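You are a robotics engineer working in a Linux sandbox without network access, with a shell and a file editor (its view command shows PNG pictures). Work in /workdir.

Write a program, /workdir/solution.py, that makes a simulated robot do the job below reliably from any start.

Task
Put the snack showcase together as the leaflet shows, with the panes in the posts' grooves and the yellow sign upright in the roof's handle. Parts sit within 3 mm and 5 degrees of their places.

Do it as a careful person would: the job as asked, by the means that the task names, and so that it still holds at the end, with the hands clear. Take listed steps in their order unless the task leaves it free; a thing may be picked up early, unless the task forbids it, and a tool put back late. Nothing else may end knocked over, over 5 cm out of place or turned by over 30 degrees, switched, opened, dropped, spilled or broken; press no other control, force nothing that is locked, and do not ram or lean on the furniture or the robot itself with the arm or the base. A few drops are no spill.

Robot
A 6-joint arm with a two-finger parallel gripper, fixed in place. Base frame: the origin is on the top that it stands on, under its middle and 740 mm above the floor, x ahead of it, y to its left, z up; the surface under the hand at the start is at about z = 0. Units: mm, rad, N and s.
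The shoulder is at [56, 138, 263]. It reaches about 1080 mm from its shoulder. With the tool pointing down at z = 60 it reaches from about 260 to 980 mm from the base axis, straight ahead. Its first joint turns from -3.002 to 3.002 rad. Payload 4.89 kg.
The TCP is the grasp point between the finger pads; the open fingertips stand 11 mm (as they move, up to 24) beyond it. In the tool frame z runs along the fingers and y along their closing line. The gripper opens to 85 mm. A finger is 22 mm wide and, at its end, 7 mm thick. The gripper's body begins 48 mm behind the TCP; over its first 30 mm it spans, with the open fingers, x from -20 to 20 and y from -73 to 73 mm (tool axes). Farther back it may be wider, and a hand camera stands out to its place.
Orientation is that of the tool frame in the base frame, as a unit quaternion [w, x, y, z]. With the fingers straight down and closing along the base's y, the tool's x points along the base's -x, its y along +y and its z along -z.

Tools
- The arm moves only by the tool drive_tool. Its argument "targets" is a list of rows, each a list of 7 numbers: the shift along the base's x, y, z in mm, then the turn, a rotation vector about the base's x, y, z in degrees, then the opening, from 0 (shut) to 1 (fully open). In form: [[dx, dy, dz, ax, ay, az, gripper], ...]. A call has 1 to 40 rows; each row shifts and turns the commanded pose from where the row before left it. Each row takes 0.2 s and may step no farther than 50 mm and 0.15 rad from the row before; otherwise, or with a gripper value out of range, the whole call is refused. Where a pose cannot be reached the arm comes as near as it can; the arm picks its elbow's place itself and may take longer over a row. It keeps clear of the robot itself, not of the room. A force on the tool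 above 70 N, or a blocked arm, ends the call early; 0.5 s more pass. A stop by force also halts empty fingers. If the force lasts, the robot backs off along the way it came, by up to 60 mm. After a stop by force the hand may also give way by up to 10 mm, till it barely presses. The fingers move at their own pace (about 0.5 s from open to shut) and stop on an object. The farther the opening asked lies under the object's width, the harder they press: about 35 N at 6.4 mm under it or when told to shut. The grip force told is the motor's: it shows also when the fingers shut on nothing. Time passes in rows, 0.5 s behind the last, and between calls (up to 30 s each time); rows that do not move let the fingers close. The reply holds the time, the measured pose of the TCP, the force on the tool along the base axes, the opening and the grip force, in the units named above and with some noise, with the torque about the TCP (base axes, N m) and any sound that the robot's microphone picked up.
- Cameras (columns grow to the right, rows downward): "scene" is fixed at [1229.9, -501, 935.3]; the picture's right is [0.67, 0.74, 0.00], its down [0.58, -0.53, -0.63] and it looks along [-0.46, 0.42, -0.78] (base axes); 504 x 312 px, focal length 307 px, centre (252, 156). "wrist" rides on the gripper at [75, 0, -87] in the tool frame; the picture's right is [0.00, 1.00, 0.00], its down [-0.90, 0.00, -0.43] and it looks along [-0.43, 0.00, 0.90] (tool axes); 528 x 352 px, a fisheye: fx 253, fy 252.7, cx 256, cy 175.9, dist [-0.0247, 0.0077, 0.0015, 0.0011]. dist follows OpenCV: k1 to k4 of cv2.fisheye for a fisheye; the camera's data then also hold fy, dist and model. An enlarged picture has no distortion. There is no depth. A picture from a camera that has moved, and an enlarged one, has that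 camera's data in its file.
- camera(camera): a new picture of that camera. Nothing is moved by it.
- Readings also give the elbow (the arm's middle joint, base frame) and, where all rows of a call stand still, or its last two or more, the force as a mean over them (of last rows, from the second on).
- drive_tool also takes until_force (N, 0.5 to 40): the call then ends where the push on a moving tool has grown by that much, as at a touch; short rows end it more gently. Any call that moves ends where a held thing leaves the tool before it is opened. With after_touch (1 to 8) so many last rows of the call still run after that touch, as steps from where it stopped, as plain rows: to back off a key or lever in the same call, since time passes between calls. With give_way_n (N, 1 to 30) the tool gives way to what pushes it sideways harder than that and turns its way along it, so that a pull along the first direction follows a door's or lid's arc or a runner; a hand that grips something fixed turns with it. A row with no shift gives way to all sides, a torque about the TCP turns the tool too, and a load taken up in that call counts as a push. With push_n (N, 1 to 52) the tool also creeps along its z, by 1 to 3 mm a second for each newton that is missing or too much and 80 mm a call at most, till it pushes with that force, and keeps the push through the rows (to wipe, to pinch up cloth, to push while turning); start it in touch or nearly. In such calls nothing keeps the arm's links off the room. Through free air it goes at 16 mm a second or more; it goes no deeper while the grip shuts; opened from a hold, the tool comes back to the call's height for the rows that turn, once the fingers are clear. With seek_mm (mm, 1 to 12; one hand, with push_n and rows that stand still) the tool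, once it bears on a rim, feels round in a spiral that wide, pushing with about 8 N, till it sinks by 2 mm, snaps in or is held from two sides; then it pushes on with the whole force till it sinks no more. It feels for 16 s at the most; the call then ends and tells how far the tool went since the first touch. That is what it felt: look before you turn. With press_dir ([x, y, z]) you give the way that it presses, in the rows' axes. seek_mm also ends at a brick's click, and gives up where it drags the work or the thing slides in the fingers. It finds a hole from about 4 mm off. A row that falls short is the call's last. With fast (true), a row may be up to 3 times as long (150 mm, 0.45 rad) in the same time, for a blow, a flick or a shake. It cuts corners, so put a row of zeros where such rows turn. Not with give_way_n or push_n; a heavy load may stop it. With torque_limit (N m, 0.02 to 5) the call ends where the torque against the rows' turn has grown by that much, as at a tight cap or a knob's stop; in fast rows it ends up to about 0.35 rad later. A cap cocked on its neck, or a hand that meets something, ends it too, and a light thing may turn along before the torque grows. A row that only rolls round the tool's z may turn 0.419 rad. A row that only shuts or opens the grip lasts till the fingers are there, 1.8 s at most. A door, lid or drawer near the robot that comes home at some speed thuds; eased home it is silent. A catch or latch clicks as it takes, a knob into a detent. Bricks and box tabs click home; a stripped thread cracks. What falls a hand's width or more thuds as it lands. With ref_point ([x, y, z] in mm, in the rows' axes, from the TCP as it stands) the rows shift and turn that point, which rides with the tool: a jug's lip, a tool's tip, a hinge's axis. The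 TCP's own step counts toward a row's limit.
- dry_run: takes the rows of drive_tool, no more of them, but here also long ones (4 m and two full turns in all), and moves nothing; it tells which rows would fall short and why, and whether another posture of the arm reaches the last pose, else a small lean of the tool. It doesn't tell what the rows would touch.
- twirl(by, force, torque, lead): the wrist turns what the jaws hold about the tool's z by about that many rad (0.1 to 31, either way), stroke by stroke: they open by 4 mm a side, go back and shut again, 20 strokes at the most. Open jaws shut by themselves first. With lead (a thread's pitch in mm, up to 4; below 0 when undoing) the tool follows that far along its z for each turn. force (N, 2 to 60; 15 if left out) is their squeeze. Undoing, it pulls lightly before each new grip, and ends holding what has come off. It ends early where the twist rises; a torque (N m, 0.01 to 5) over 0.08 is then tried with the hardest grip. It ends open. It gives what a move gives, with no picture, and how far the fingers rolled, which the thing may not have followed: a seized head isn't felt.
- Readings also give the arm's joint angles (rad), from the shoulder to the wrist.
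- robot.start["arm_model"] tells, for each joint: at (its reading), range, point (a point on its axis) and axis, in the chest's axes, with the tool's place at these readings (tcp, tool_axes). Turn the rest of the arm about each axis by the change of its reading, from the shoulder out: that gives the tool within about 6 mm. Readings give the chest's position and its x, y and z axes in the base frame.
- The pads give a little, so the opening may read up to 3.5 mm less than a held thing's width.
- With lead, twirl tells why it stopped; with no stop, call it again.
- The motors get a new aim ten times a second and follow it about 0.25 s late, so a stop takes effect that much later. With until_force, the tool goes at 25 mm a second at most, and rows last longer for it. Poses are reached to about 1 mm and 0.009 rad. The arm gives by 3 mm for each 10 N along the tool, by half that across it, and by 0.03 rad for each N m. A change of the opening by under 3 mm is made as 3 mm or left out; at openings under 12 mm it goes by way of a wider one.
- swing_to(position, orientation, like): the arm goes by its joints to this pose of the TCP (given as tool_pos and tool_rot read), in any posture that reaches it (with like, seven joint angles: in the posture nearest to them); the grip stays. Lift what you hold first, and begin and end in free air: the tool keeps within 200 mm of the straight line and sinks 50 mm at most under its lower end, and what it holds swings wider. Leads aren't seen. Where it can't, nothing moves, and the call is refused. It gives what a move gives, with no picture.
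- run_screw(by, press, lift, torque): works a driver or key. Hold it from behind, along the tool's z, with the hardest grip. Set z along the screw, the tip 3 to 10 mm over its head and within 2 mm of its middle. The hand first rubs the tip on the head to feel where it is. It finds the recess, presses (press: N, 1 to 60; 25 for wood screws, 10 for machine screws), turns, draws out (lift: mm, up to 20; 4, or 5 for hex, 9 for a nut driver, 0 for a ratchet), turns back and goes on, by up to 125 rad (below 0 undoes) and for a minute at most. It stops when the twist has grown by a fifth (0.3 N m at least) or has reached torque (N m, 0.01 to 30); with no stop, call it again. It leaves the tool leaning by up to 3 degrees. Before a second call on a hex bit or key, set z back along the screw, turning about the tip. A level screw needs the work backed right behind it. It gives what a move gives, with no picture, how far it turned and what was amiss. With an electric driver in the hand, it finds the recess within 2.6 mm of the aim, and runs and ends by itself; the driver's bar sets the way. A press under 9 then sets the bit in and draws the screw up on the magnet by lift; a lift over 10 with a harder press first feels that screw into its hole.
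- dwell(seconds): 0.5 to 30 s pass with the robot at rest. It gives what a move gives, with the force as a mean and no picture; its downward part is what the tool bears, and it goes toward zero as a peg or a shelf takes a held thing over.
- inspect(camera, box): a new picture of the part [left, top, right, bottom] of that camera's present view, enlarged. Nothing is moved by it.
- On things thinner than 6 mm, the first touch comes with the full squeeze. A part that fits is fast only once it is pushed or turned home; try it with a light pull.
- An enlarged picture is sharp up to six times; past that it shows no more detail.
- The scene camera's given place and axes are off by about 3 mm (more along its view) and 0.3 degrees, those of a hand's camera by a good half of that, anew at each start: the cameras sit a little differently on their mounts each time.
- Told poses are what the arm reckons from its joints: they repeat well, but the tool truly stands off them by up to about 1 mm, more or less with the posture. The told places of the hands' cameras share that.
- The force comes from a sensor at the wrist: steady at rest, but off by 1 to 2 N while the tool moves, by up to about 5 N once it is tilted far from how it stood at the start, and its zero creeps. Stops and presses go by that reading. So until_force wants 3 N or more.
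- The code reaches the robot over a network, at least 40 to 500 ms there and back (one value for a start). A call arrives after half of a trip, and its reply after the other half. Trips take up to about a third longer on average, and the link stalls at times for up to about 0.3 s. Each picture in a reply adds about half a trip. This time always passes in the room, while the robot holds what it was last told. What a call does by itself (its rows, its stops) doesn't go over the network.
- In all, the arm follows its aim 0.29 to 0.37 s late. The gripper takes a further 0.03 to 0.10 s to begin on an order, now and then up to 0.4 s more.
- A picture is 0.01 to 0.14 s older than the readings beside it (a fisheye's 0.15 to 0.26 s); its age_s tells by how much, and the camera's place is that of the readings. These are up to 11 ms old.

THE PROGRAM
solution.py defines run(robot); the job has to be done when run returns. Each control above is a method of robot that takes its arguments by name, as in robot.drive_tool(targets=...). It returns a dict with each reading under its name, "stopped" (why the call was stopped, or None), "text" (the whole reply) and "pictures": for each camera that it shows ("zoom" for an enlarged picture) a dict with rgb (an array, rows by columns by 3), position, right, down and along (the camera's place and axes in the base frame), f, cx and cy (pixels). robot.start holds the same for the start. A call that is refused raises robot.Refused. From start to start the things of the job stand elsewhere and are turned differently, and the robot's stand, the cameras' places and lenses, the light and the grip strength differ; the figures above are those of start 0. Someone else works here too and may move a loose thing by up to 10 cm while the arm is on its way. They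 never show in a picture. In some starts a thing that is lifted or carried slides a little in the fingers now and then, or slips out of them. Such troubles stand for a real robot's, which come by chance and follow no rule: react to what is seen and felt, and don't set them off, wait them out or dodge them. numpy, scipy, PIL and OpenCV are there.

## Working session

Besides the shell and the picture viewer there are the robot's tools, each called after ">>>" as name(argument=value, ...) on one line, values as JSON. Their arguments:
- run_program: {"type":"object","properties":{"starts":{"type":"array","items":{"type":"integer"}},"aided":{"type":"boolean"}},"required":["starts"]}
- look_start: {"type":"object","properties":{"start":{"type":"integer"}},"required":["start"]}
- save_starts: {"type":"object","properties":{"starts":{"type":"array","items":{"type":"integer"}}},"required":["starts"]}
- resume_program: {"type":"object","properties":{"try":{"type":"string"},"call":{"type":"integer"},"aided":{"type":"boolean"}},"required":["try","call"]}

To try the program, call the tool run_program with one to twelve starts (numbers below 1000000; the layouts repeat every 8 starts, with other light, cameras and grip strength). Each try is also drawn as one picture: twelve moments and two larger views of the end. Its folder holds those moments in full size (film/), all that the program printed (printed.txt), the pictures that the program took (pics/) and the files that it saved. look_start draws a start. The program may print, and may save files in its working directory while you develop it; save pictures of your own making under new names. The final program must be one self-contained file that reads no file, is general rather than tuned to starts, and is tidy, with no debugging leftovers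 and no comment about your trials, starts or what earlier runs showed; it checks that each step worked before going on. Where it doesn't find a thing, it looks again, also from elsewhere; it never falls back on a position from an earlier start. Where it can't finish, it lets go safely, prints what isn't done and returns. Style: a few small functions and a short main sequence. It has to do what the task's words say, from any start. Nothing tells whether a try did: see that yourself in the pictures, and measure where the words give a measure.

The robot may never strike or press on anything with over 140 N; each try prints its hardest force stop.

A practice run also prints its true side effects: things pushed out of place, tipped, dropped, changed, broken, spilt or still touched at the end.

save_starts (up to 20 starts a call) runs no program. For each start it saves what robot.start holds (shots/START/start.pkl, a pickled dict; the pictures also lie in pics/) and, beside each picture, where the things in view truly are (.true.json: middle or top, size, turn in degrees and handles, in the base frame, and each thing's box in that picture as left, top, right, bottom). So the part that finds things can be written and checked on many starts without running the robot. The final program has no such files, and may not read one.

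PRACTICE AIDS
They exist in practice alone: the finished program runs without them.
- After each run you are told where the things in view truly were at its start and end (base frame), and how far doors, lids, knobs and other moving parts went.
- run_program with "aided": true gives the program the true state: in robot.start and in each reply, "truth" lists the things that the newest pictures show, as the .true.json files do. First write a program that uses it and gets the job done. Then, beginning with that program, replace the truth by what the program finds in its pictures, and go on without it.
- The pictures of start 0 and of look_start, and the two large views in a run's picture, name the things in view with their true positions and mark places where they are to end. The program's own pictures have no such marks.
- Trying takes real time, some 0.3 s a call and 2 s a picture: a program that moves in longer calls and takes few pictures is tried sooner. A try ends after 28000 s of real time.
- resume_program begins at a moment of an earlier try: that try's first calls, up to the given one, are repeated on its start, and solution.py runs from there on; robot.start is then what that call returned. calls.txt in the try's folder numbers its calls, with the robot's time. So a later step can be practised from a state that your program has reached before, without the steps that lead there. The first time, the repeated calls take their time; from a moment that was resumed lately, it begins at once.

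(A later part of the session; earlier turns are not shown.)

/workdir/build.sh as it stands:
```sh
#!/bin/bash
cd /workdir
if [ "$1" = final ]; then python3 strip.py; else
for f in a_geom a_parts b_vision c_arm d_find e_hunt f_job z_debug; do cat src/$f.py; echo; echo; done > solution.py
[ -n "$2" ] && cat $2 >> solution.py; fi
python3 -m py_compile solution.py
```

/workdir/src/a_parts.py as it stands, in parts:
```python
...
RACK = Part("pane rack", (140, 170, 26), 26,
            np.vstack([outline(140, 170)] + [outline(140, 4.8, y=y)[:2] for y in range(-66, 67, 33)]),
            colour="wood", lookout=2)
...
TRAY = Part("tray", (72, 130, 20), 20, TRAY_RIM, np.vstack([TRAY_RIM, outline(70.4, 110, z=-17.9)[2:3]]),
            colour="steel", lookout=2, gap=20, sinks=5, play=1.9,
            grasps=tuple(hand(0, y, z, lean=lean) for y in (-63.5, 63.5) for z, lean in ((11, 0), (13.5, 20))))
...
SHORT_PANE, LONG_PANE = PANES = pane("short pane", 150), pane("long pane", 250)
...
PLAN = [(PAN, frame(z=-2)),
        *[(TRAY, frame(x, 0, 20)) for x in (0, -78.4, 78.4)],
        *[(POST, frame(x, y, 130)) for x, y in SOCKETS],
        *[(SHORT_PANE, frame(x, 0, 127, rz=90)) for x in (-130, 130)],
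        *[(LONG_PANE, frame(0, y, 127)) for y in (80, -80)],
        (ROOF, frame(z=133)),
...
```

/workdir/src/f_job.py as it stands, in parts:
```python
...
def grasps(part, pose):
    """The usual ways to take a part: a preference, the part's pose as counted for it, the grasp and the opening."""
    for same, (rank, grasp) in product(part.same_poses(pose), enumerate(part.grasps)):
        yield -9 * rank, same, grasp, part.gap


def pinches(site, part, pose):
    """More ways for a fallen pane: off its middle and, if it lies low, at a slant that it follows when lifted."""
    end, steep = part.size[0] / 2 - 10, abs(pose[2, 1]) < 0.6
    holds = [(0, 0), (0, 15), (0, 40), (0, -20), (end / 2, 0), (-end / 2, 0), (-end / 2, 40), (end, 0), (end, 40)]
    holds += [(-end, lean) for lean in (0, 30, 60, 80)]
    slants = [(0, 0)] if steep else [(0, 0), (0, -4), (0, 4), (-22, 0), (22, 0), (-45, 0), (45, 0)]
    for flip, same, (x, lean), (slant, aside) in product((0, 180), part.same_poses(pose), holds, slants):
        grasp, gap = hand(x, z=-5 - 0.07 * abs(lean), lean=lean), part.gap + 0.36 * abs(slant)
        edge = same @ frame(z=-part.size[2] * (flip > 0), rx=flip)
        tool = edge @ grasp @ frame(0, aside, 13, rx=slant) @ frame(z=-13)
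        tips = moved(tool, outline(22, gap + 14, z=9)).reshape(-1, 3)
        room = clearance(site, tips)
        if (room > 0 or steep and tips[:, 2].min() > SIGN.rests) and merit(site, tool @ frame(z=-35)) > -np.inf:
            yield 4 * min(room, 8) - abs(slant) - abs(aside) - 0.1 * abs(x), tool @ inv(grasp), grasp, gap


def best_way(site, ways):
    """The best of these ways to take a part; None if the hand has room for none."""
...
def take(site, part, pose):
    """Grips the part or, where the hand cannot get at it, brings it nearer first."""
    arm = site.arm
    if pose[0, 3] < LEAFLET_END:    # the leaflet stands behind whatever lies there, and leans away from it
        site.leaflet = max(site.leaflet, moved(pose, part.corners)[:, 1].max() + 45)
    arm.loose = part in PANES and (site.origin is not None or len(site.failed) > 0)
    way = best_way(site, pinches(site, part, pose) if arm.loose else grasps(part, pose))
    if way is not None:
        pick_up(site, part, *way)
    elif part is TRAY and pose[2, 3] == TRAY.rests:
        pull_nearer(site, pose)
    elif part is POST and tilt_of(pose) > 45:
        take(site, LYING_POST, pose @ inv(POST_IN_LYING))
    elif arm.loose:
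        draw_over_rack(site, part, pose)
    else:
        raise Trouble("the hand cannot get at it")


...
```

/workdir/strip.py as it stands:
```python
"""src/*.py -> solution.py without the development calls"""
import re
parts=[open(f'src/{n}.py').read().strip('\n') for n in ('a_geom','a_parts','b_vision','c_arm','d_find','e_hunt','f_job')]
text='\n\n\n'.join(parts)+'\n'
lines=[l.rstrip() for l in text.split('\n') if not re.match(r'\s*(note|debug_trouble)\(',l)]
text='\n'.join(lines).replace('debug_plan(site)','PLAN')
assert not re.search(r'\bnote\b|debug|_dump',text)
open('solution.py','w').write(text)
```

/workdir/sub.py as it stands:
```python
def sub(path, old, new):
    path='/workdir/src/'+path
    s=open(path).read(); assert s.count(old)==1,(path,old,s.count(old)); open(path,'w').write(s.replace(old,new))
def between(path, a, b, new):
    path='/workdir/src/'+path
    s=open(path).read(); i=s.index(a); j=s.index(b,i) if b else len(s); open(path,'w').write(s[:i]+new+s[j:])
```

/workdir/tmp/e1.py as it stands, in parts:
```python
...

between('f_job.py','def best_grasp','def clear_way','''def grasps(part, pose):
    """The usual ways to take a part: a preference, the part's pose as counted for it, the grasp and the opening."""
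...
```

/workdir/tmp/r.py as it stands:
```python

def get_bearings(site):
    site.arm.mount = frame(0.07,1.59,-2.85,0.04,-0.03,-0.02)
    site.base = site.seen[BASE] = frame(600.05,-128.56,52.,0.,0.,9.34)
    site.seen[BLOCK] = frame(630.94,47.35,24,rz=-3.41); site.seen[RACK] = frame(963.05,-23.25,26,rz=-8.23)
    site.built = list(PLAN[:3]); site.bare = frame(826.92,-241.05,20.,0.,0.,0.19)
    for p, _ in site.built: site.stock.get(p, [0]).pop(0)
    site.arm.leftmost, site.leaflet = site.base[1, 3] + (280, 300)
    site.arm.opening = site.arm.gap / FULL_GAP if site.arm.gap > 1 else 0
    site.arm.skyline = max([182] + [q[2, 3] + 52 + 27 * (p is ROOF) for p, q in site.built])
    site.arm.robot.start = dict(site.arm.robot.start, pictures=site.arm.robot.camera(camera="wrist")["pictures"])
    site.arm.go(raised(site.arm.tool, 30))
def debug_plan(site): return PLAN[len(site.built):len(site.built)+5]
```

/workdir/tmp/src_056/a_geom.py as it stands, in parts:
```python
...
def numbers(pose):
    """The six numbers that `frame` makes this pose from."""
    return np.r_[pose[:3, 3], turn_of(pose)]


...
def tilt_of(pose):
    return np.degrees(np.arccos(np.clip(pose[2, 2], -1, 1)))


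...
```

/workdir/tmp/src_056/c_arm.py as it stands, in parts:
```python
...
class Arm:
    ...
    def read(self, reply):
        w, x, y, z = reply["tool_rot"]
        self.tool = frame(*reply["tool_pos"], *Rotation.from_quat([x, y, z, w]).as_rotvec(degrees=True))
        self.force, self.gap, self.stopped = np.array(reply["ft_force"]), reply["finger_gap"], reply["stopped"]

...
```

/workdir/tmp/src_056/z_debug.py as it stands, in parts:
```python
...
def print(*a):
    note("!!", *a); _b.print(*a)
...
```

>>> run_program(starts=[0,1,2,4,5,6,7,15], aided=true)

```text
start 0: the program ran to its end; ended at 381 s after 216 calls; force stops 0; side effects: none; picture: runs/058_start0/film.png
truly, at the start (base frame, mm): showcase base middle [602.0, -119.0, 29.0], turned -2.0 degrees; water pan middle [397.0, 60.0, 14.0], turned 1.0 degrees; snack tray middle [831.0, -202.0, 10.0], turned 0.0 degrees; snack tray middle [925.0, -163.0, 10.0], turned 3.0 degrees; snack tray middle [1075.0, -170.0, 10.0], turned -12.0 degrees; corner post middle [606.0, 34.0, 84.0], turned -1.0 degrees; corner post middle [666.0, 33.0, 84.0], turned -1.0 degrees; corner post middle [726.0, 31.0, 84.0], turned -1.0 degrees; corner post middle [786.0, 30.0, 84.0], turned -1.0 degrees; short pane middle [939.0, 37.0, 70.0], turned -26.0 degrees; short pane middle [953.0, 67.0, 70.0], turned -26.0 degrees; long pane middle [968.0, 96.0, 70.0], turned -26.0 degrees; long pane middle [982.0, 126.0, 70.0], turned -26.0 degrees; showcase roof middle [271.0, -141.0, 20.0], turned -6.0 degrees; snack sign middle [923.0, 6.0, 36.0], turned -26.0 degrees; post block middle [696.0, 32.0, 12.0], turned -1.0 degrees
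truly, at the end (base frame, mm): showcase base middle [602.0, -119.0, 29.0], turned -2.0 degrees; water pan middle [603.0, -119.0, 36.0], turned -2.0 degrees; snack tray middle [603.0, -119.0, 62.0], turned -2.0 degrees; snack tray middle [525.0, -116.0, 62.0], turned -2.0 degrees; snack tray middle [682.0, -122.0, 62.0], turned -2.0 degrees; corner post middle [606.0, 34.0, 84.0], turned -1.0 degrees; corner post middle [666.0, 33.0, 84.0], turned -1.0 degrees; corner post middle [726.0, 31.0, 84.0], turned -1.0 degrees; corner post middle [785.0, 29.0, 84.0], turned -1.0 degrees; short pane middle [939.0, 37.0, 70.0], turned -26.0 degrees; short pane middle [953.0, 67.0, 70.0], turned -26.0 degrees; long pane middle [968.0, 96.0, 70.0], turned -26.0 degrees; long pane middle [982.0, 126.0, 70.0], turned -26.0 degrees; showcase roof middle [271.0, -141.0, 20.0], turned -6.0 degrees; snack sign middle [923.0, 6.0, 36.0], turned -26.0 degrees; post block middle [696.0, 32.0, 12.0], turned -1.0 degrees
the showcase is together

start 1: the program ran to its end; ended at 379 s after 211 calls; force stops 0; side effects: none; picture: runs/058_start1/film.png
truly, at the start (base frame, mm): showcase base middle [599.0, -116.0, 29.0], turned 2.0 degrees; water pan middle [268.0, -2.0, 14.0], turned 15.0 degrees; snack tray middle [811.0, -232.0, 10.0], turned 6.0 degrees; snack tray middle [917.0, -243.0, 10.0], turned -5.0 degrees; snack tray middle [1079.0, -191.0, 10.0], turned 19.0 degrees; corner post middle [475.0, 49.0, 84.0], turned 1.0 degrees; corner post middle [535.0, 50.0, 84.0], turned 1.0 degrees; corner post middle [595.0, 51.0, 84.0], turned 1.0 degrees; corner post middle [655.0, 53.0, 84.0], turned 1.0 degrees; short pane middle [890.0, -72.0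, 70.0], turned -3.0 degrees; short pane middle [892.0, -39.0, 70.0], turned -3.0 degrees; long pane middle [894.0, -6.0, 70.0], turned -3.0 degrees; long pane middle [896.0, 27.0, 70.0], turned -3.0 degrees; showcase roof middle [261.0, -189.0, 20.0], turned 2.0 degrees; snack sign middle [888.0, -107.0, 36.0], turned -3.0 degrees; leaflet middle [376.0, 244.0, 133.0], turned -2.0 degrees
truly, at the end (base frame, mm): showcase base middle [599.0, -116.0, 29.0], turned 2.0 degrees; water pan middle [599.0, -116.0, 36.0], turned 2.0 degrees; snack tray middle [600.0, -116.0, 62.0], turned 2.0 degrees; snack tray middle [521.0, -118.0, 62.0], turned 1.0 degrees; snack tray middle [678.0, -113.0, 62.0], turned 2.0 degrees; corner post middle [475.0, 49.0, 84.0], turned 1.0 degrees; corner post middle [535.0, 50.0, 84.0], turned 1.0 degrees; corner post middle [595.0, 51.0, 84.0], turned 1.0 degrees; corner post middle [655.0, 52.0, 84.0], turned 1.0 degrees; short pane middle [890.0, -72.0, 70.0], turned -3.0 degrees; short pane middle [892.0, -39.0, 70.0], turned -3.0 degrees; long pane middle [894.0, -6.0, 70.0], turned -3.0 degrees; long pane middle [896.0, 27.0, 70.0], turned -3.0 degrees; showcase roof middle [261.0, -189.0, 20.0], turned 2.0 degrees; snack sign middle [888.0, -107.0, 36.0], turned -3.0 degrees
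the showcase is together

start 2: the program ran to its end; ended at 435 s after 269 calls; force stops 0; side effects: none; picture: runs/058_start2/film.png
truly, at the start (base frame, mm): showcase base middle [600.0, -129.0, 29.0], turned 9.0 degrees; water pan middle [262.0, -13.0, 14.0], turned 1.0 degrees; snack tray middle [827.0, -242.0, 10.0], turned 0.0 degrees; snack tray middle [931.0, -235.0, 10.0], turned 1.0 degrees; snack tray middle [1066.0, -224.0, 10.0], turned -11.0 degrees; corner post middle [541.0, 53.0, 84.0], turned -4.0 degrees; corner post middle [601.0, 49.0, 84.0], turned -4.0 degrees; corner post middle [661.0, 45.0, 84.0], turned -4.0 degrees; corner post middle [721.0, 42.0, 84.0], turned -4.0 degrees; short pane middle [958.0, -55.0, 70.0], turned -9.0 degrees; short pane middle [963.0, -22.0, 70.0], turned -9.0 degrees; long pane middle [968.0, 11.0, 70.0], turned -9.0 degrees; long pane middle [973.0, 43.0, 70.0], turned -9.0 degrees; showcase roof middle [271.0, -184.0, 20.0], turned 2.0 degrees; snack sign middle [953.0, -89.0, 36.0], turned -9.0 degrees; leaflet middle [318.0, 222.0, 133.0], turned -6.0 degrees
truly, at the end (base frame, mm): showcase base middle [600.0, -129.0, 29.0], turned 9.0 degrees; water pan middle [600.0, -129.0, 36.0], turned 10.0 degrees; snack tray middle [600.0, -129.0, 62.0], turned 9.0 degrees; snack tray middle [523.0, -142.0, 62.0], turned 9.0 degrees; snack tray middle [678.0, -117.0, 62.0], turned 9.0 degrees; corner post middle [541.0, 53.0, 84.0], turned -4.0 degrees; corner post middle [601.0, 49.0, 84.0], turned -4.0 degrees; corner post middle [661.0, 45.0, 84.0], turned -4.0 degrees; corner post middle [720.0, 41.0, 84.0], turned -4.0 degrees; short pane middle [958.0, -55.0, 70.0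], turned -9.0 degrees; short pane middle [963.0, -22.0, 70.0], turned -9.0 degrees; long pane middle [968.0, 11.0, 70.0], turned -9.0 degrees; long pane middle [973.0, 43.0, 70.0], turned -9.0 degrees; showcase roof middle [271.0, -184.0, 20.0], turned 2.0 degrees; snack sign middle [953.0, -89.0, 36.0], turned -9.0 degrees; post block middle [631.0, 47.0, 12.0], turned -4.0 degrees
tray: it slipped out of the fingers
the showcase is together

start 4: the program ran to its end; ended at 399 s after 209 calls; force stops 0; side effects: none; picture: runs/058_start4/film.png
truly, at the start (base frame, mm): showcase base middle [592.0, -176.0, 29.0], turned -9.0 degrees; water pan middle [298.0, -34.0, 14.0], turned -6.0 degrees; snack tray middle [816.0, -262.0, 10.0], turned -5.0 degrees; snack tray middle [915.0, -306.0, 10.0], turned 1.0 degrees; snack tray middle [1040.0, -283.0, 10.0], turned 22.0 degrees; corner post middle [576.0, 28.0, 84.0], turned -3.0 degrees; corner post middle [636.0, 25.0, 84.0], turned -3.0 degrees; corner post middle [696.0, 21.0, 84.0], turned -3.0 degrees; corner post middle [756.0, 18.0, 84.0], turned -3.0 degrees; short pane middle [917.0, -45.0, 70.0], turned -19.0 degrees; short pane middle [927.0, -14.0, 70.0], turned -19.0 degrees; long pane middle [938.0, 18.0, 70.0], turned -19.0 degrees; long pane middle [948.0, 49.0, 70.0], turned -19.0 degrees; showcase roof middle [254.0, -238.0, 20.0], turned 6.0 degrees; snack sign middle [906.0, -78.0, 36.0], turned -19.0 degrees; post block middle [666.0, 23.0, 12.0], turned -3.0 degrees
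truly, at the end (base frame, mm): showcase base middle [592.0, -176.0, 29.0], turned -9.0 degrees; water pan middle [593.0, -177.0, 36.0], turned -9.0 degrees; snack tray middle [592.0, -175.0, 62.0], turned -9.0 degrees; snack tray middle [515.0, -164.0, 62.0], turned -9.0 degrees; snack tray middle [670.0, -188.0, 62.0], turned -8.0 degrees; corner post middle [575.0, 28.0, 84.0], turned -3.0 degrees; corner post middle [635.0, 25.0, 84.0], turned -3.0 degrees; corner post middle [695.0, 22.0, 84.0], turned -3.0 degrees; corner post middle [754.0, 18.0, 84.0], turned -3.0 degrees; short pane middle [917.0, -45.0, 70.0], turned -19.0 degrees; short pane middle [927.0, -14.0, 70.0], turned -19.0 degrees; long pane middle [938.0, 18.0, 70.0], turned -19.0 degrees; long pane middle [948.0, 49.0, 70.0], turned -19.0 degrees; showcase roof middle [254.0, -238.0, 20.0], turned 6.0 degrees; snack sign middle [906.0, -78.0, 36.0], turned -19.0 degrees; post block middle [665.0, 23.0, 12.0], turned -3.0 degrees
the showcase is together

start 5: the program ran to its end; ended at 386 s after 220 calls; force stops 0; side effects: none; picture: runs/058_start5/film.png
truly, at the start (base frame, mm): showcase base middle [605.0, -151.0, 29.0], turned 4.0 degrees; water pan middle [283.0, -17.0, 14.0], turned 0.0 degrees; snack tray middle [822.0, -222.0, 10.0], turned -9.0 degrees; snack tray middle [926.0, -222.0, 10.0], turned 1.0 degrees; snack tray middle [1054.0, -192.0, 10.0], turned -1.0 degrees; corner post middle [450.0, 43.0, 84.0], turned -12.0 degrees; corner post middle [508.0, 30.0, 84.0], turned -12.0 degrees; corner post middle [567.0, 18.0, 84.0], turned -12.0 degrees; corner post middle [626.0, 6.0, 84.0], turned -12.0 degrees; short pane middle [937.0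, -17.0, 70.0], turned 14.0 degrees; short pane middle [929.0, 15.0, 70.0], turned 14.0 degrees; long pane middle [921.0, 47.0, 70.0], turned 14.0 degrees; long pane middle [914.0, 79.0, 70.0], turned 14.0 degrees; showcase roof middle [243.0, -205.0, 20.0], turned 4.0 degrees; snack sign middle [945.0, -51.0, 36.0], turned 14.0 degrees
truly, at the end (base frame, mm): showcase base middle [605.0, -151.0, 29.0], turned 4.0 degrees; water pan middle [607.0, -152.0, 36.0], turned 4.0 degrees; snack tray middle [606.0, -151.0, 62.0], turned 4.0 degrees; snack tray middle [528.0, -157.0, 62.0], turned 4.0 degrees; snack tray middle [685.0, -145.0, 62.0], turned 4.0 degrees; corner post middle [450.0, 43.0, 84.0], turned -12.0 degrees; corner post middle [508.0, 30.0, 84.0], turned -12.0 degrees; corner post middle [567.0, 18.0, 84.0], turned -12.0 degrees; corner post middle [625.0, 6.0, 84.0], turned -12.0 degrees; short pane middle [937.0, -17.0, 70.0], turned 14.0 degrees; short pane middle [929.0, 15.0, 70.0], turned 14.0 degrees; long pane middle [921.0, 47.0, 70.0], turned 14.0 degrees; long pane middle [914.0, 79.0, 70.0], turned 14.0 degrees; showcase roof middle [243.0, -205.0, 20.0], turned 4.0 degrees; snack sign middle [945.0, -51.0, 36.0], turned 14.0 degrees; post block middle [538.0, 24.0, 12.0], turned -12.0 degrees
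the showcase is together

start 6: the program ran to its end; ended at 399 s after 214 calls; force stops 0; side effects: none; picture: runs/058_start6/film.png
truly, at the start (base frame, mm): showcase base middle [604.0, -165.0, 29.0], turned 4.0 degrees; water pan middle [295.0, -12.0, 14.0], turned 19.0 degrees; snack tray middle [819.0, -289.0, 10.0], turned 6.0 degrees; snack tray middle [927.0, -295.0, 10.0], turned -6.0 degrees; snack tray middle [1055.0, -252.0, 10.0], turned -13.0 degrees; corner post middle [446.0, -16.0, 84.0], turned 7.0 degrees; corner post middle [506.0, -9.0, 84.0], turned 7.0 degrees; corner post middle [565.0, -2.0, 84.0], turned 7.0 degrees; corner post middle [625.0, 5.0, 84.0], turned 7.0 degrees; short pane middle [860.0, -37.0, 70.0], turned -25.0 degrees; short pane middle [874.0, -7.0, 70.0], turned -25.0 degrees; long pane middle [888.0, 23.0, 70.0], turned -25.0 degrees; long pane middle [901.0, 53.0, 70.0], turned -25.0 degrees; showcase roof middle [283.0, -220.0, 20.0], turned 0.0 degrees; snack sign middle [846.0, -69.0, 36.0], turned -25.0 degrees
truly, at the end (base frame, mm): showcase base middle [604.0, -165.0, 29.0], turned 4.0 degrees; water pan middle [604.0, -165.0, 36.0], turned 4.0 degrees; snack tray middle [605.0, -165.0, 62.0], turned 4.0 degrees; snack tray middle [527.0, -171.0, 62.0], turned 4.0 degrees; snack tray middle [683.0, -159.0, 62.0], turned 4.0 degrees; corner post middle [446.0, -16.0, 84.0], turned 7.0 degrees; corner post middle [506.0, -9.0, 84.0], turned 7.0 degrees; corner post middle [565.0, -2.0, 84.0], turned 7.0 degrees; corner post middle [625.0, 5.0, 84.0], turned 6.0 degrees; short pane middle [860.0, -37.0, 70.0], turned -25.0 degrees; short pane middle [874.0, -7.0, 70.0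], turned -25.0 degrees; long pane middle [888.0, 23.0, 70.0], turned -25.0 degrees; long pane middle [901.0, 53.0, 70.0], turned -25.0 degrees; showcase roof middle [283.0, -220.0, 20.0], turned 0.0 degrees; snack sign middle [846.0, -69.0, 36.0], turned -25.0 degrees; post block middle [535.0, -5.0, 12.0], turned 7.0 degrees
the showcase is together

start 7: the program ran to its end; ended at 448 s after 209 calls; force stops 0; side effects: none; picture: runs/058_start7/film.png
truly, at the start (base frame, mm): showcase base middle [596.0, -165.0, 29.0], turned -9.0 degrees; water pan middle [247.0, -17.0, 14.0], turned -21.0 degrees; snack tray middle [822.0, -174.0, 10.0], turned -2.0 degrees; snack tray middle [920.0, -222.0, 10.0], turned 6.0 degrees; snack tray middle [1079.0, -201.0, 10.0], turned 12.0 degrees; corner post middle [522.0, 20.0, 84.0], turned 8.0 degrees; corner post middle [582.0, 28.0, 84.0], turned 8.0 degrees; corner post middle [641.0, 36.0, 84.0], turned 8.0 degrees; corner post middle [701.0, 45.0, 84.0], turned 8.0 degrees; short pane middle [913.0, 29.0, 70.0], turned 35.0 degrees; short pane middle [894.0, 56.0, 70.0], turned 35.0 degrees; long pane middle [875.0, 83.0, 70.0], turned 35.0 degrees; long pane middle [856.0, 110.0, 70.0], turned 35.0 degrees; showcase roof middle [266.0, -212.0, 20.0], turned 1.0 degrees; snack sign middle [933.0, 0.0, 36.0], turned 35.0 degrees; post block middle [611.0, 32.0, 12.0], turned 8.0 degrees
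truly, at the end (base frame, mm): showcase base middle [596.0, -165.0, 29.0], turned -9.0 degrees; water pan middle [595.0, -165.0, 36.0], turned -9.0 degrees; snack tray middle [597.0, -165.0, 62.0], turned -9.0 degrees; snack tray middle [519.0, -153.0, 62.0], turned -9.0 degrees; snack tray middle [674.0, -177.0, 62.0], turned -9.0 degrees; corner post middle [522.0, 20.0, 84.0], turned 8.0 degrees; corner post middle [582.0, 28.0, 84.0], turned 8.0 degrees; corner post middle [641.0, 36.0, 84.0], turned 8.0 degrees; corner post middle [700.0, 45.0, 84.0], turned 8.0 degrees; short pane middle [913.0, 29.0, 70.0], turned 35.0 degrees; short pane middle [894.0, 56.0, 70.0], turned 35.0 degrees; long pane middle [875.0, 83.0, 70.0], turned 35.0 degrees; long pane middle [856.0, 110.0, 70.0], turned 35.0 degrees; showcase roof middle [266.0, -212.0, 20.0], turned 1.0 degrees; snack sign middle [933.0, 0.0, 36.0], turned 35.0 degrees; post block middle [611.0, 32.0, 12.0], turned 8.0 degrees
the showcase is together

start 15: the program ran to its end; ended at 365 s after 222 calls; force stops 0; side effects: none; picture: runs/058_start15/film.png
truly, at the start (base frame, mm): showcase base middle [596.0, -165.0, 29.0], turned -9.0 degrees; water pan middle [247.0, -17.0, 14.0], turned -21.0 degrees; snack tray middle [822.0, -174.0, 10.0], turned -2.0 degrees; snack tray middle [920.0, -222.0, 10.0], turned 6.0 degrees; snack tray middle [1079.0, -201.0, 10.0], turned 12.0 degrees; corner post middle [522.0, 20.0, 84.0], turned 8.0 degrees; corner post middle [582.0, 28.0, 84.0], turned 8.0 degrees; corner post middle [641.0, 36.0, 84.0], turned 8.0 degrees; corner post middle [701.0, 45.0, 84.0], turned 8.0 degrees; short pane middle [913.0, 29.0, 70.0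], turned 35.0 degrees; short pane middle [894.0, 56.0, 70.0], turned 35.0 degrees; long pane middle [875.0, 83.0, 70.0], turned 35.0 degrees; long pane middle [856.0, 110.0, 70.0], turned 35.0 degrees; showcase roof middle [266.0, -212.0, 20.0], turned 1.0 degrees; snack sign middle [933.0, 0.0, 36.0], turned 35.0 degrees
truly, at the end (base frame, mm): showcase base middle [596.0, -165.0, 29.0], turned -9.0 degrees; water pan middle [595.0, -165.0, 36.0], turned -9.0 degrees; snack tray middle [595.0, -165.0, 62.0], turned -10.0 degrees; snack tray middle [518.0, -153.0, 62.0], turned -9.0 degrees; snack tray middle [673.0, -178.0, 62.0], turned -9.0 degrees; corner post middle [522.0, 20.0, 84.0], turned 8.0 degrees; corner post middle [582.0, 28.0, 84.0], turned 8.0 degrees; corner post middle [641.0, 36.0, 84.0], turned 8.0 degrees; corner post middle [700.0, 45.0, 84.0], turned 9.0 degrees; short pane middle [913.0, 29.0, 70.0], turned 35.0 degrees; short pane middle [894.0, 56.0, 70.0], turned 35.0 degrees; long pane middle [875.0, 83.0, 70.0], turned 35.0 degrees; long pane middle [856.0, 110.0, 70.0], turned 35.0 degrees; showcase roof middle [266.0, -212.0, 20.0], turned 1.0 degrees; snack sign middle [933.0, 0.0, 36.0], turned 35.0 degrees; post block middle [611.0, 32.0, 12.0], turned 8.0 degrees
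the showcase is together
```

```bash
cd /workdir && for d in runs/058_*; do echo $d; grep -E "stroke 13|hold post|lower post|rebase|short \[" $d/log.txt | cut -c1-140; done; grep -n "inspect" runs/056_start118/calls.txt | sed -n '20,32p' | tr '\n' ';'
```

```text
runs/058_start0
[161:264] stroke 139.2 [-75  15   0] [ 985.17 -172.16  120.71] 140.0 699.62
[170:302] hold post [-0.88  0.02 -0.42 -0.06 -0.03  0.04] 0.97
[176:315] lower post True [ 0.13 -0.08  0.62 -0.06  0.08 -0.07] [ 0.6 -0.2  1.5]
runs/058_start1
[153:253] stroke 137.6 [-150  -45    0] [ 992.77 -215.95  119.48] 140.0 729.33
[162:295] hold post [-0.24 -0.05 -0.37 -0.13  0.08 -0.04] 0.99
[166:304] lower post True [ 0.46  0.15  0.47 -0.21  0.08 -0.16] [-0.2 -0.9  1.6]
runs/058_start15
[160:241] stroke 138.8 [-105   75    0] [ 989.6  -197.51  120.4 ] 140.0 709.02
[169:282] hold post [-1.68  0.02 -0.74  0.05  0.12 -0.05] 0.99
[177:297] lower post True [ 1.   -0.29  0.75  0.15 -0.24  0.29] [-0.3  0.1  0.9]
runs/058_start2
[209:317] stroke 137.6 [-90   0   0] [ 976.67 -224.97  119.48] 140.0 702.67
[218:355] hold post [-1.19  0.01 -0.54  0.06 -0.04 -0.04] 0.96
[225:368] lower post True [ 0.71 -0.64  0.54 -0.18 -0.04 -0.07] [ 0.3 -0.9 -0.4]
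runs/058_start4
[156:278] stroke 138.5 [-120   30    0] [ 950.19 -275.35  120.17] 140.0 690.44
[165:320] hold post [-2.11 -0.05 -0.53 -0.23  0.01  0.05] 0.85
[167:327] lower post True [ 0.85  0.11  0.51 -0.02  0.12  0.37] [ 0.3 -0.2  1.3]
runs/058_start5
[161:264] stroke 137.9 [-90 -30   0] [ 968.8  -220.5   119.71] 140.0 709.44
[170:302] hold post [-0.97 -0.   -0.51 -0.12  0.33  0.14] 0.96
[175:313] lower post True [ 0.28 -0.61  0.71  0.04 -0.04 -0.06] [-0.4 -1.4  1.6]
runs/058_start6
[159:276] stroke 137.8 [-60  90   0] [ 970.19 -240.03  119.63] 140.0 699.85
[168:318] hold post [ 0.08 -0.13 -0.33 -0.14 -2.45 -0.1 ] 0.95
[172:327] lower post True [-0.2   0.44  1.53  0.05 -0.15 -0.14] [-0.2 -0.2  1.4]
runs/058_start7
[157:314] stroke 139.1 [-105   75    0] [ 989.32 -197.31  120.63] 140.0 708.69
[166:358] hold post [-0.77 -0.03 -0.4  -0.01 -0.18 -0.06] 0.98
[168:365] lower post True [-0.04  0.38  0.3  -0.11 -0.17  0.02] [-0.8 -0.1  0.4]
105:105 188.3 s inspect;111:111 199.9 s inspect;115:115 212.0 s inspect;127:127 232.3 s inspect;135:135 245.7 s inspect;138:138 249.1 s inspect;141:141 252.8 s inspect;147:147 266.4 s inspect;163:163 318.6 s inspect;174:174 342.7 s inspect;185:185 366.2 s inspect;196:196 389.6 s inspect;207:207 413.8 s inspect;
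```

```bash
cd /workdir && cat > tmp/r118.py <<'E'
_gb = get_bearings
def get_bearings(site):
    site.arm.robot.start = dict(site.arm.robot.start, pictures=site.arm.robot.camera(camera="wrist")["pictures"])
    _gb(site); site.built = list(PLAN[:3])
E
./build.sh dev tmp/r118.py
```

```text
(no output)
```

>>> resume_program(try="056_start118", call=163)

```text
start 118: the program ran to its end; ended at 1122 s after 410 calls; force stops 0; side effects: none; picture: runs/059_start118/film.png
truly, at the start (base frame, mm): showcase base middle [604.0, -165.0, 29.0], turned 4.0 degrees; water pan middle [295.0, -12.0, 14.0], turned 19.0 degrees; snack tray middle [819.0, -289.0, 10.0], turned 6.0 degrees; snack tray middle [927.0, -295.0, 10.0], turned -6.0 degrees; snack tray middle [1055.0, -252.0, 10.0], turned -13.0 degrees; corner post middle [446.0, -16.0, 84.0], turned 7.0 degrees; corner post middle [506.0, -9.0, 84.0], turned 7.0 degrees; corner post middle [565.0, -2.0, 84.0], turned 7.0 degrees; corner post middle [625.0, 5.0, 84.0], turned 7.0 degrees; short pane middle [860.0, -37.0, 70.0], turned -25.0 degrees; short pane middle [874.0, -7.0, 70.0], turned -25.0 degrees; long pane middle [888.0, 23.0, 70.0], turned -25.0 degrees; long pane middle [901.0, 53.0, 70.0], turned -25.0 degrees; showcase roof middle [283.0, -220.0, 20.0], turned 0.0 degrees; snack sign middle [846.0, -69.0, 36.0], turned -25.0 degrees; leaflet middle [319.0, 198.0, 133.0], turned 0.0 degrees
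truly, at the end (base frame, mm): showcase base middle [604.0, -165.0, 29.0], turned 4.0 degrees; snack tray middle [605.0, -164.0, 62.0], turned 4.0 degrees; snack tray middle [527.0, -170.0, 62.0], turned 5.0 degrees; snack tray middle [684.0, -158.0, 62.0], turned 5.0 degrees; corner post middle [728.0, -76.0, 102.0], turned 4.0 degrees; corner post middle [480.0, -254.0, 102.0], turned 5.0 degrees; corner post middle [740.0, -235.0, 102.0], turned 4.0 degrees; short pane middle [734.0, -155.0, 116.0], turned 94.0 degrees; long pane middle [599.0, -84.0, 116.0], turned 4.0 degrees; long pane middle [610.0, -244.0, 116.0], turned 4.0 degrees; showcase roof middle [604.0, -164.0, 192.0], turned 4.0 degrees; snack sign middle [604.0, -164.0, 228.0], turned 4.0 degrees; post block middle [535.0, -5.0, 12.0], turned 7.0 degrees
the showcase is together
```

```bash
cd /workdir && cat tmp/mc.py; time python3 tmp/mc.py 2>&1 | tail -50 | cut -c1-220
```

```text
exec(open('dev.py').read())
import types
edge=[-290,-346,-342,-281,-389,-332,-390,-330]; foot=[215,148,126,172,90,110,102,100]
rng=np.random.default_rng(1)
def rect(p,size,m=0): return ((p[0,3],p[1,3]),(size[0]+m,size[1]+m),yaw_of(p))
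def hit(a,b): return cv2.rotatedRectangleIntersection(a,b)[0]!=0
tot={}
for s in range(8):
    T=truth(s); P=lambda t,z: frame(*t['centre'][:2],z,rz=t['yaw'])
    base=P(T['showcase base'][0],52); block=P(T['post block'][0],24); sg=T['snack sign'][0]; rack=P(sg,26)@frame(y=66)
    tr=[]; [tr.append(P(t,20)) for t in sorted(T['snack tray'],key=lambda t:t['centre'][0]) if all(apart(P(t,20),u)>20 for u in tr)]
    things=[(PAN,P(T['water pan'][0],28),0),*[(TRAY,t,1+i) for i,t in enumerate(tr)],(BLOCK,block,4),(RACK,rack,8),(ROOF,P(T['showcase roof'][0],13),12)]
    for part,pose,first in things:
        bad=n=0; ex=None
        for _ in range(60):
            a=rng.uniform(0,6.28); r=rng.uniform(55,100)
            q=frame(pose[0,3]+r*np.cos(a),pose[1,3]+r*np.sin(a),pose[2,3],rz=yaw_of(pose)+rng.uniform(-10,10))
            size=lambda p:(250,170) if p is RACK else p.size
            others=[rect(base,BASE.size)]+[rect(o,size(p)) for p,o,f in things if o is not pose and (f>first or p in(BLOCK,RACK))]+[((330,foot[s]+96),(420,193),0),((0,0),(230,230),0)]
            if any(hit(rect(q,size(part),16),o) for o in others) or moved(q,part.corners)[:,1].min()<edge[s]: continue
            n+=1
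            site=Site(types.SimpleNamespace(leftmost=base[1,3]+280,held=None)); site.leaflet=base[1,3]+300; site.base=base
            site.seen={BLOCK:q if part is BLOCK else block,RACK:q if part is RACK else rack}
            for k,(p,place) in enumerate(PLAN):
                g=None
                if p is part and k==first: g=q
                elif HOLDERS.get(p) is part: g=q@site.stock[p][0]
                if g is not None:
                    if g[0,3]<LEAFLET_END: site.leaflet=max(site.leaflet,moved(g,p.corners)[:,1].max()+45)
                    ch=best_grasp(site,p,g)
                    if ch is not None and p in SHEETS:
                        r=[i for i,x in enumerate(p.grasps) if x is ch[1]][0]; tot.setdefault((p.name,r),[0,0])[1]+=1
                        tot[(p.name,r)][0]+=not any(reachable(base@q2@ch[1]) and np.isfinite(merit(site,base@q2@ch[1])) for q2 in p.same_poses(place))
                    if ch is None and not (p is TRAY and np.hypot(*g[:2,3])>850):
                        bad+=1; ex=(p.name,k,numbers(g)[[0,1,5]].round()); break
                site.built.append((p,place)); site.stock.get(p,[0]).pop(0)
        t=tot.setdefault(part.name,[0,0]); t[0]+=bad; t[1]+=n
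        if bad: print(s,part.name,bad,'/',n,ex)
print(tot)
Traceback (most recent call last):
  File "/workdir/tmp/mc.py", line 30, in <module>
    ch=best_grasp(site,p,g)
       ^^^^^^^^^^
NameError: name 'best_grasp' is not defined
real	0m1.307s
user	0m1.209s
sys	0m0.196s
```

```bash
cd /workdir && sed -i 's/ch=best_grasp(site,p,g)/ch=best_way(site,grasps(p,g))/' tmp/mc.py && time python3 tmp/mc.py 2>&1 | tail -40 | cut -c1-420
```

```text
0 pane rack 4 / 39 ('long pane', 11, array([1061.,  141.,  -32.]))
3 pane rack 7 / 36 ('long pane', 11, array([1063.,  148.,  -34.]))
4 roof 1 / 8 ('roof', 12, array([ 158., -238.,   15.]))
5 roof 1 / 2 ('roof', 12, array([ 171., -214.,    7.]))
{'water pan': [0, 125], 'tray': [0, 492], 'post block': [0, 143], ('short pane', 0): [0, 593], ('short pane', 1): [0, 39], ('long pane', 1): [0, 74], ('sign', 0): [0, 211], ('sign', 1): [0, 91], ('long pane', 0): [0, 539], ('long pane', 2): [0, 8], 'pane rack': [11, 316], 'roof': [2, 37], ('sign', 3): [0, 2], ('sign', 2): [0, 1]}
real	1m10.868s
user	1m10.943s
sys	0m0.110s
```

```bash
cd /workdir && python3 - <<'E'
from sub import *
sub('f_job.py','''    arm.loose = part in PANES and (site.origin is not None or len(site.failed) > 0)
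    way = best_way(site, pinches(site, part, pose) if arm.loose else grasps(part, pose))
''','''    way = best_way(site, grasps(part, pose))
    arm.loose = part in PANES and (way is None or site.origin is not None or len(site.failed) > 0)
    if arm.loose:
        way = best_way(site, pinches(site, part, pose))
''')
sub('f_job.py','"""More ways for a fallen pane: off its middle and, if it lies low, at a slant that it follows when lifted."""',
 '"""More ways for an awkward pane: off its middle and, if it lies low, at a slant that it follows when lifted."""')
s=open('tmp/mc.py').read().replace("                    if ch is None and not (p is TRAY","""                    if ch is None and p in PANES:
                        ch=best_way(site,pinches(site,p,g)); print(s,numbers(g)[[0,1,5]].round(),ch and numbers(ch[1]))
                    if ch is None and not (p is TRAY""").replace("for part,pose,first in things:","for part,pose,first in [t for t in things if t[0] is RACK]:")
open('tmp/mc2.py','w').write(s)
E
python3 tmp/mc2.py 2>&1 | tail -30 | cut -c1-300
```

```text
0 [1005.  222.  -21.] [   0.     0.    -6.4   -0.  -160.    -0. ]
3 [1067.  160.  -26.] [-115.     0.    -7.1    0.   150.     0. ]
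3 [1083.   71.  -35.] [-115.     0.    -7.1    0.   150.     0. ]
3 [1078.   69.  -39.] [-115.     0.    -7.1    0.   150.     0. ]
3 [1099.   94.  -39.] [-115.     0.    -7.1    0.   150.     0. ]
6 pane rack 1 / 34 ('sign', 13, array([779., -39., -34.]))
{('short pane', 0): [0, 620], ('long pane', 1): [0, 97], ('sign', 1): [0, 98], ('long pane', 0): [0, 543], ('sign', 0): [0, 227], ('short pane', 1): [0, 35], ('long pane', 2): [0, 11], 'pane rack': [1, 328], ('sign', 3): [0, 2], ('short pane', 2): [0, 1]}
```

```bash
cd /workdir && grep -E "see short pane|grasp long" runs/055_start99/log.txt | cut -c1-100; python3 res.py 055_start99 10; cat >> tmp/r.py <<'E'
def debug_plan(site): return PLAN[len(site.built):12]
_gr, _pi = grasps, pinches
def grasps(part, pose): return [] if part is LONG_PANE else _gr(part, pose)
def pinches(site, part, pose): return [w for w in _pi(site, part, pose) if site.origin is not None or w[2][0, 3] < -100 and abs(tilt_of(w[2]) - 150) < 1]
E
./build.sh dev tmp/r.py
```

```text
[305:477] see short pane [ 0.    4.11 -0.07 -1.86  0.   -0.  ] 0.98
[330:529] see short pane [ 0.   -0.06 -0.    0.03 -0.    0.  ] 0.88
[336:538] see short pane [ 0.    4.27 -0.07 -1.93 -0.    0.  ] 0.98
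[360:590] see short pane [ 0.    1.11 -0.   -0.5  -0.    0.  ] 0.9
[366:599] grasp long pane [977.18  78.82 132.93  -1.92   0.52 -30.52] [  0.   0. -15.   0. 165.   0.
[400:661] grasp long pane [989.17  98.6  132.88   2.38  -0.65 -30.6 ] [  0.   0. -15.   0. 165.   0.
```

>>> resume_program(try="055_start99", call=360)

```text
start 99: the program ran to its end; ended at 845 s after 104 calls; force stops 0; side effects: none; picture: runs/060_start99/film.png
truly, at the start (base frame, mm): showcase base middle [613.0, -68.0, 29.0], turned 0.0 degrees; water pan middle [319.0, 50.0, 14.0], turned 6.0 degrees; snack tray middle [816.0, -170.0, 10.0], turned 1.0 degrees; snack tray middle [916.0, -185.0, 10.0], turned -4.0 degrees; snack tray middle [1031.0, -202.0, 10.0], turned -8.0 degrees; corner post middle [578.0, 91.0, 84.0], turned 1.0 degrees; corner post middle [638.0, 92.0, 84.0], turned 1.0 degrees; corner post middle [698.0, 94.0, 84.0], turned 1.0 degrees; corner post middle [758.0, 95.0, 84.0], turned 1.0 degrees; short pane middle [943.0, 21.0, 70.0], turned -31.0 degrees; short pane middle [959.0, 49.0, 70.0], turned -31.0 degrees; long pane middle [976.0, 77.0, 70.0], turned -31.0 degrees; long pane middle [993.0, 106.0, 70.0], turned -31.0 degrees; showcase roof middle [253.0, -162.0, 20.0], turned 0.0 degrees; snack sign middle [925.0, -9.0, 36.0], turned -31.0 degrees; post block middle [668.0, 93.0, 12.0], turned 1.0 degrees
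truly, at the end (base frame, mm): showcase base middle [613.0, -68.0, 29.0], turned 0.0 degrees; water pan middle [612.0, -69.0, 36.0], turned 0.0 degrees; snack tray middle [613.0, -68.0, 62.0], turned -1.0 degrees; snack tray middle [534.0, -68.0, 62.0], turned -1.0 degrees; snack tray middle [692.0, -69.0, 62.0], turned 180.0 degrees; corner post middle [483.0, 12.0, 102.0], turned 0.0 degrees; corner post middle [743.0, 11.0, 102.0], turned 0.0 degrees; corner post middle [482.0, -148.0, 102.0], turned 0.0 degrees; corner post middle [742.0, -148.0, 102.0], turned 0.0 degrees; short pane middle [483.0, -69.0, 116.0], turned 90.0 degrees; short pane middle [742.0, -69.0, 116.0], turned 90.0 degrees; long pane middle [614.0, 12.0, 116.0], turned 0.0 degrees; long pane middle [613.0, -148.0, 116.0], turned 0.0 degrees; showcase roof middle [253.0, -162.0, 20.0], turned 0.0 degrees; snack sign middle [924.0, -11.0, 36.0], turned -31.0 degrees
long pane: it does not go home
the showcase is together
```

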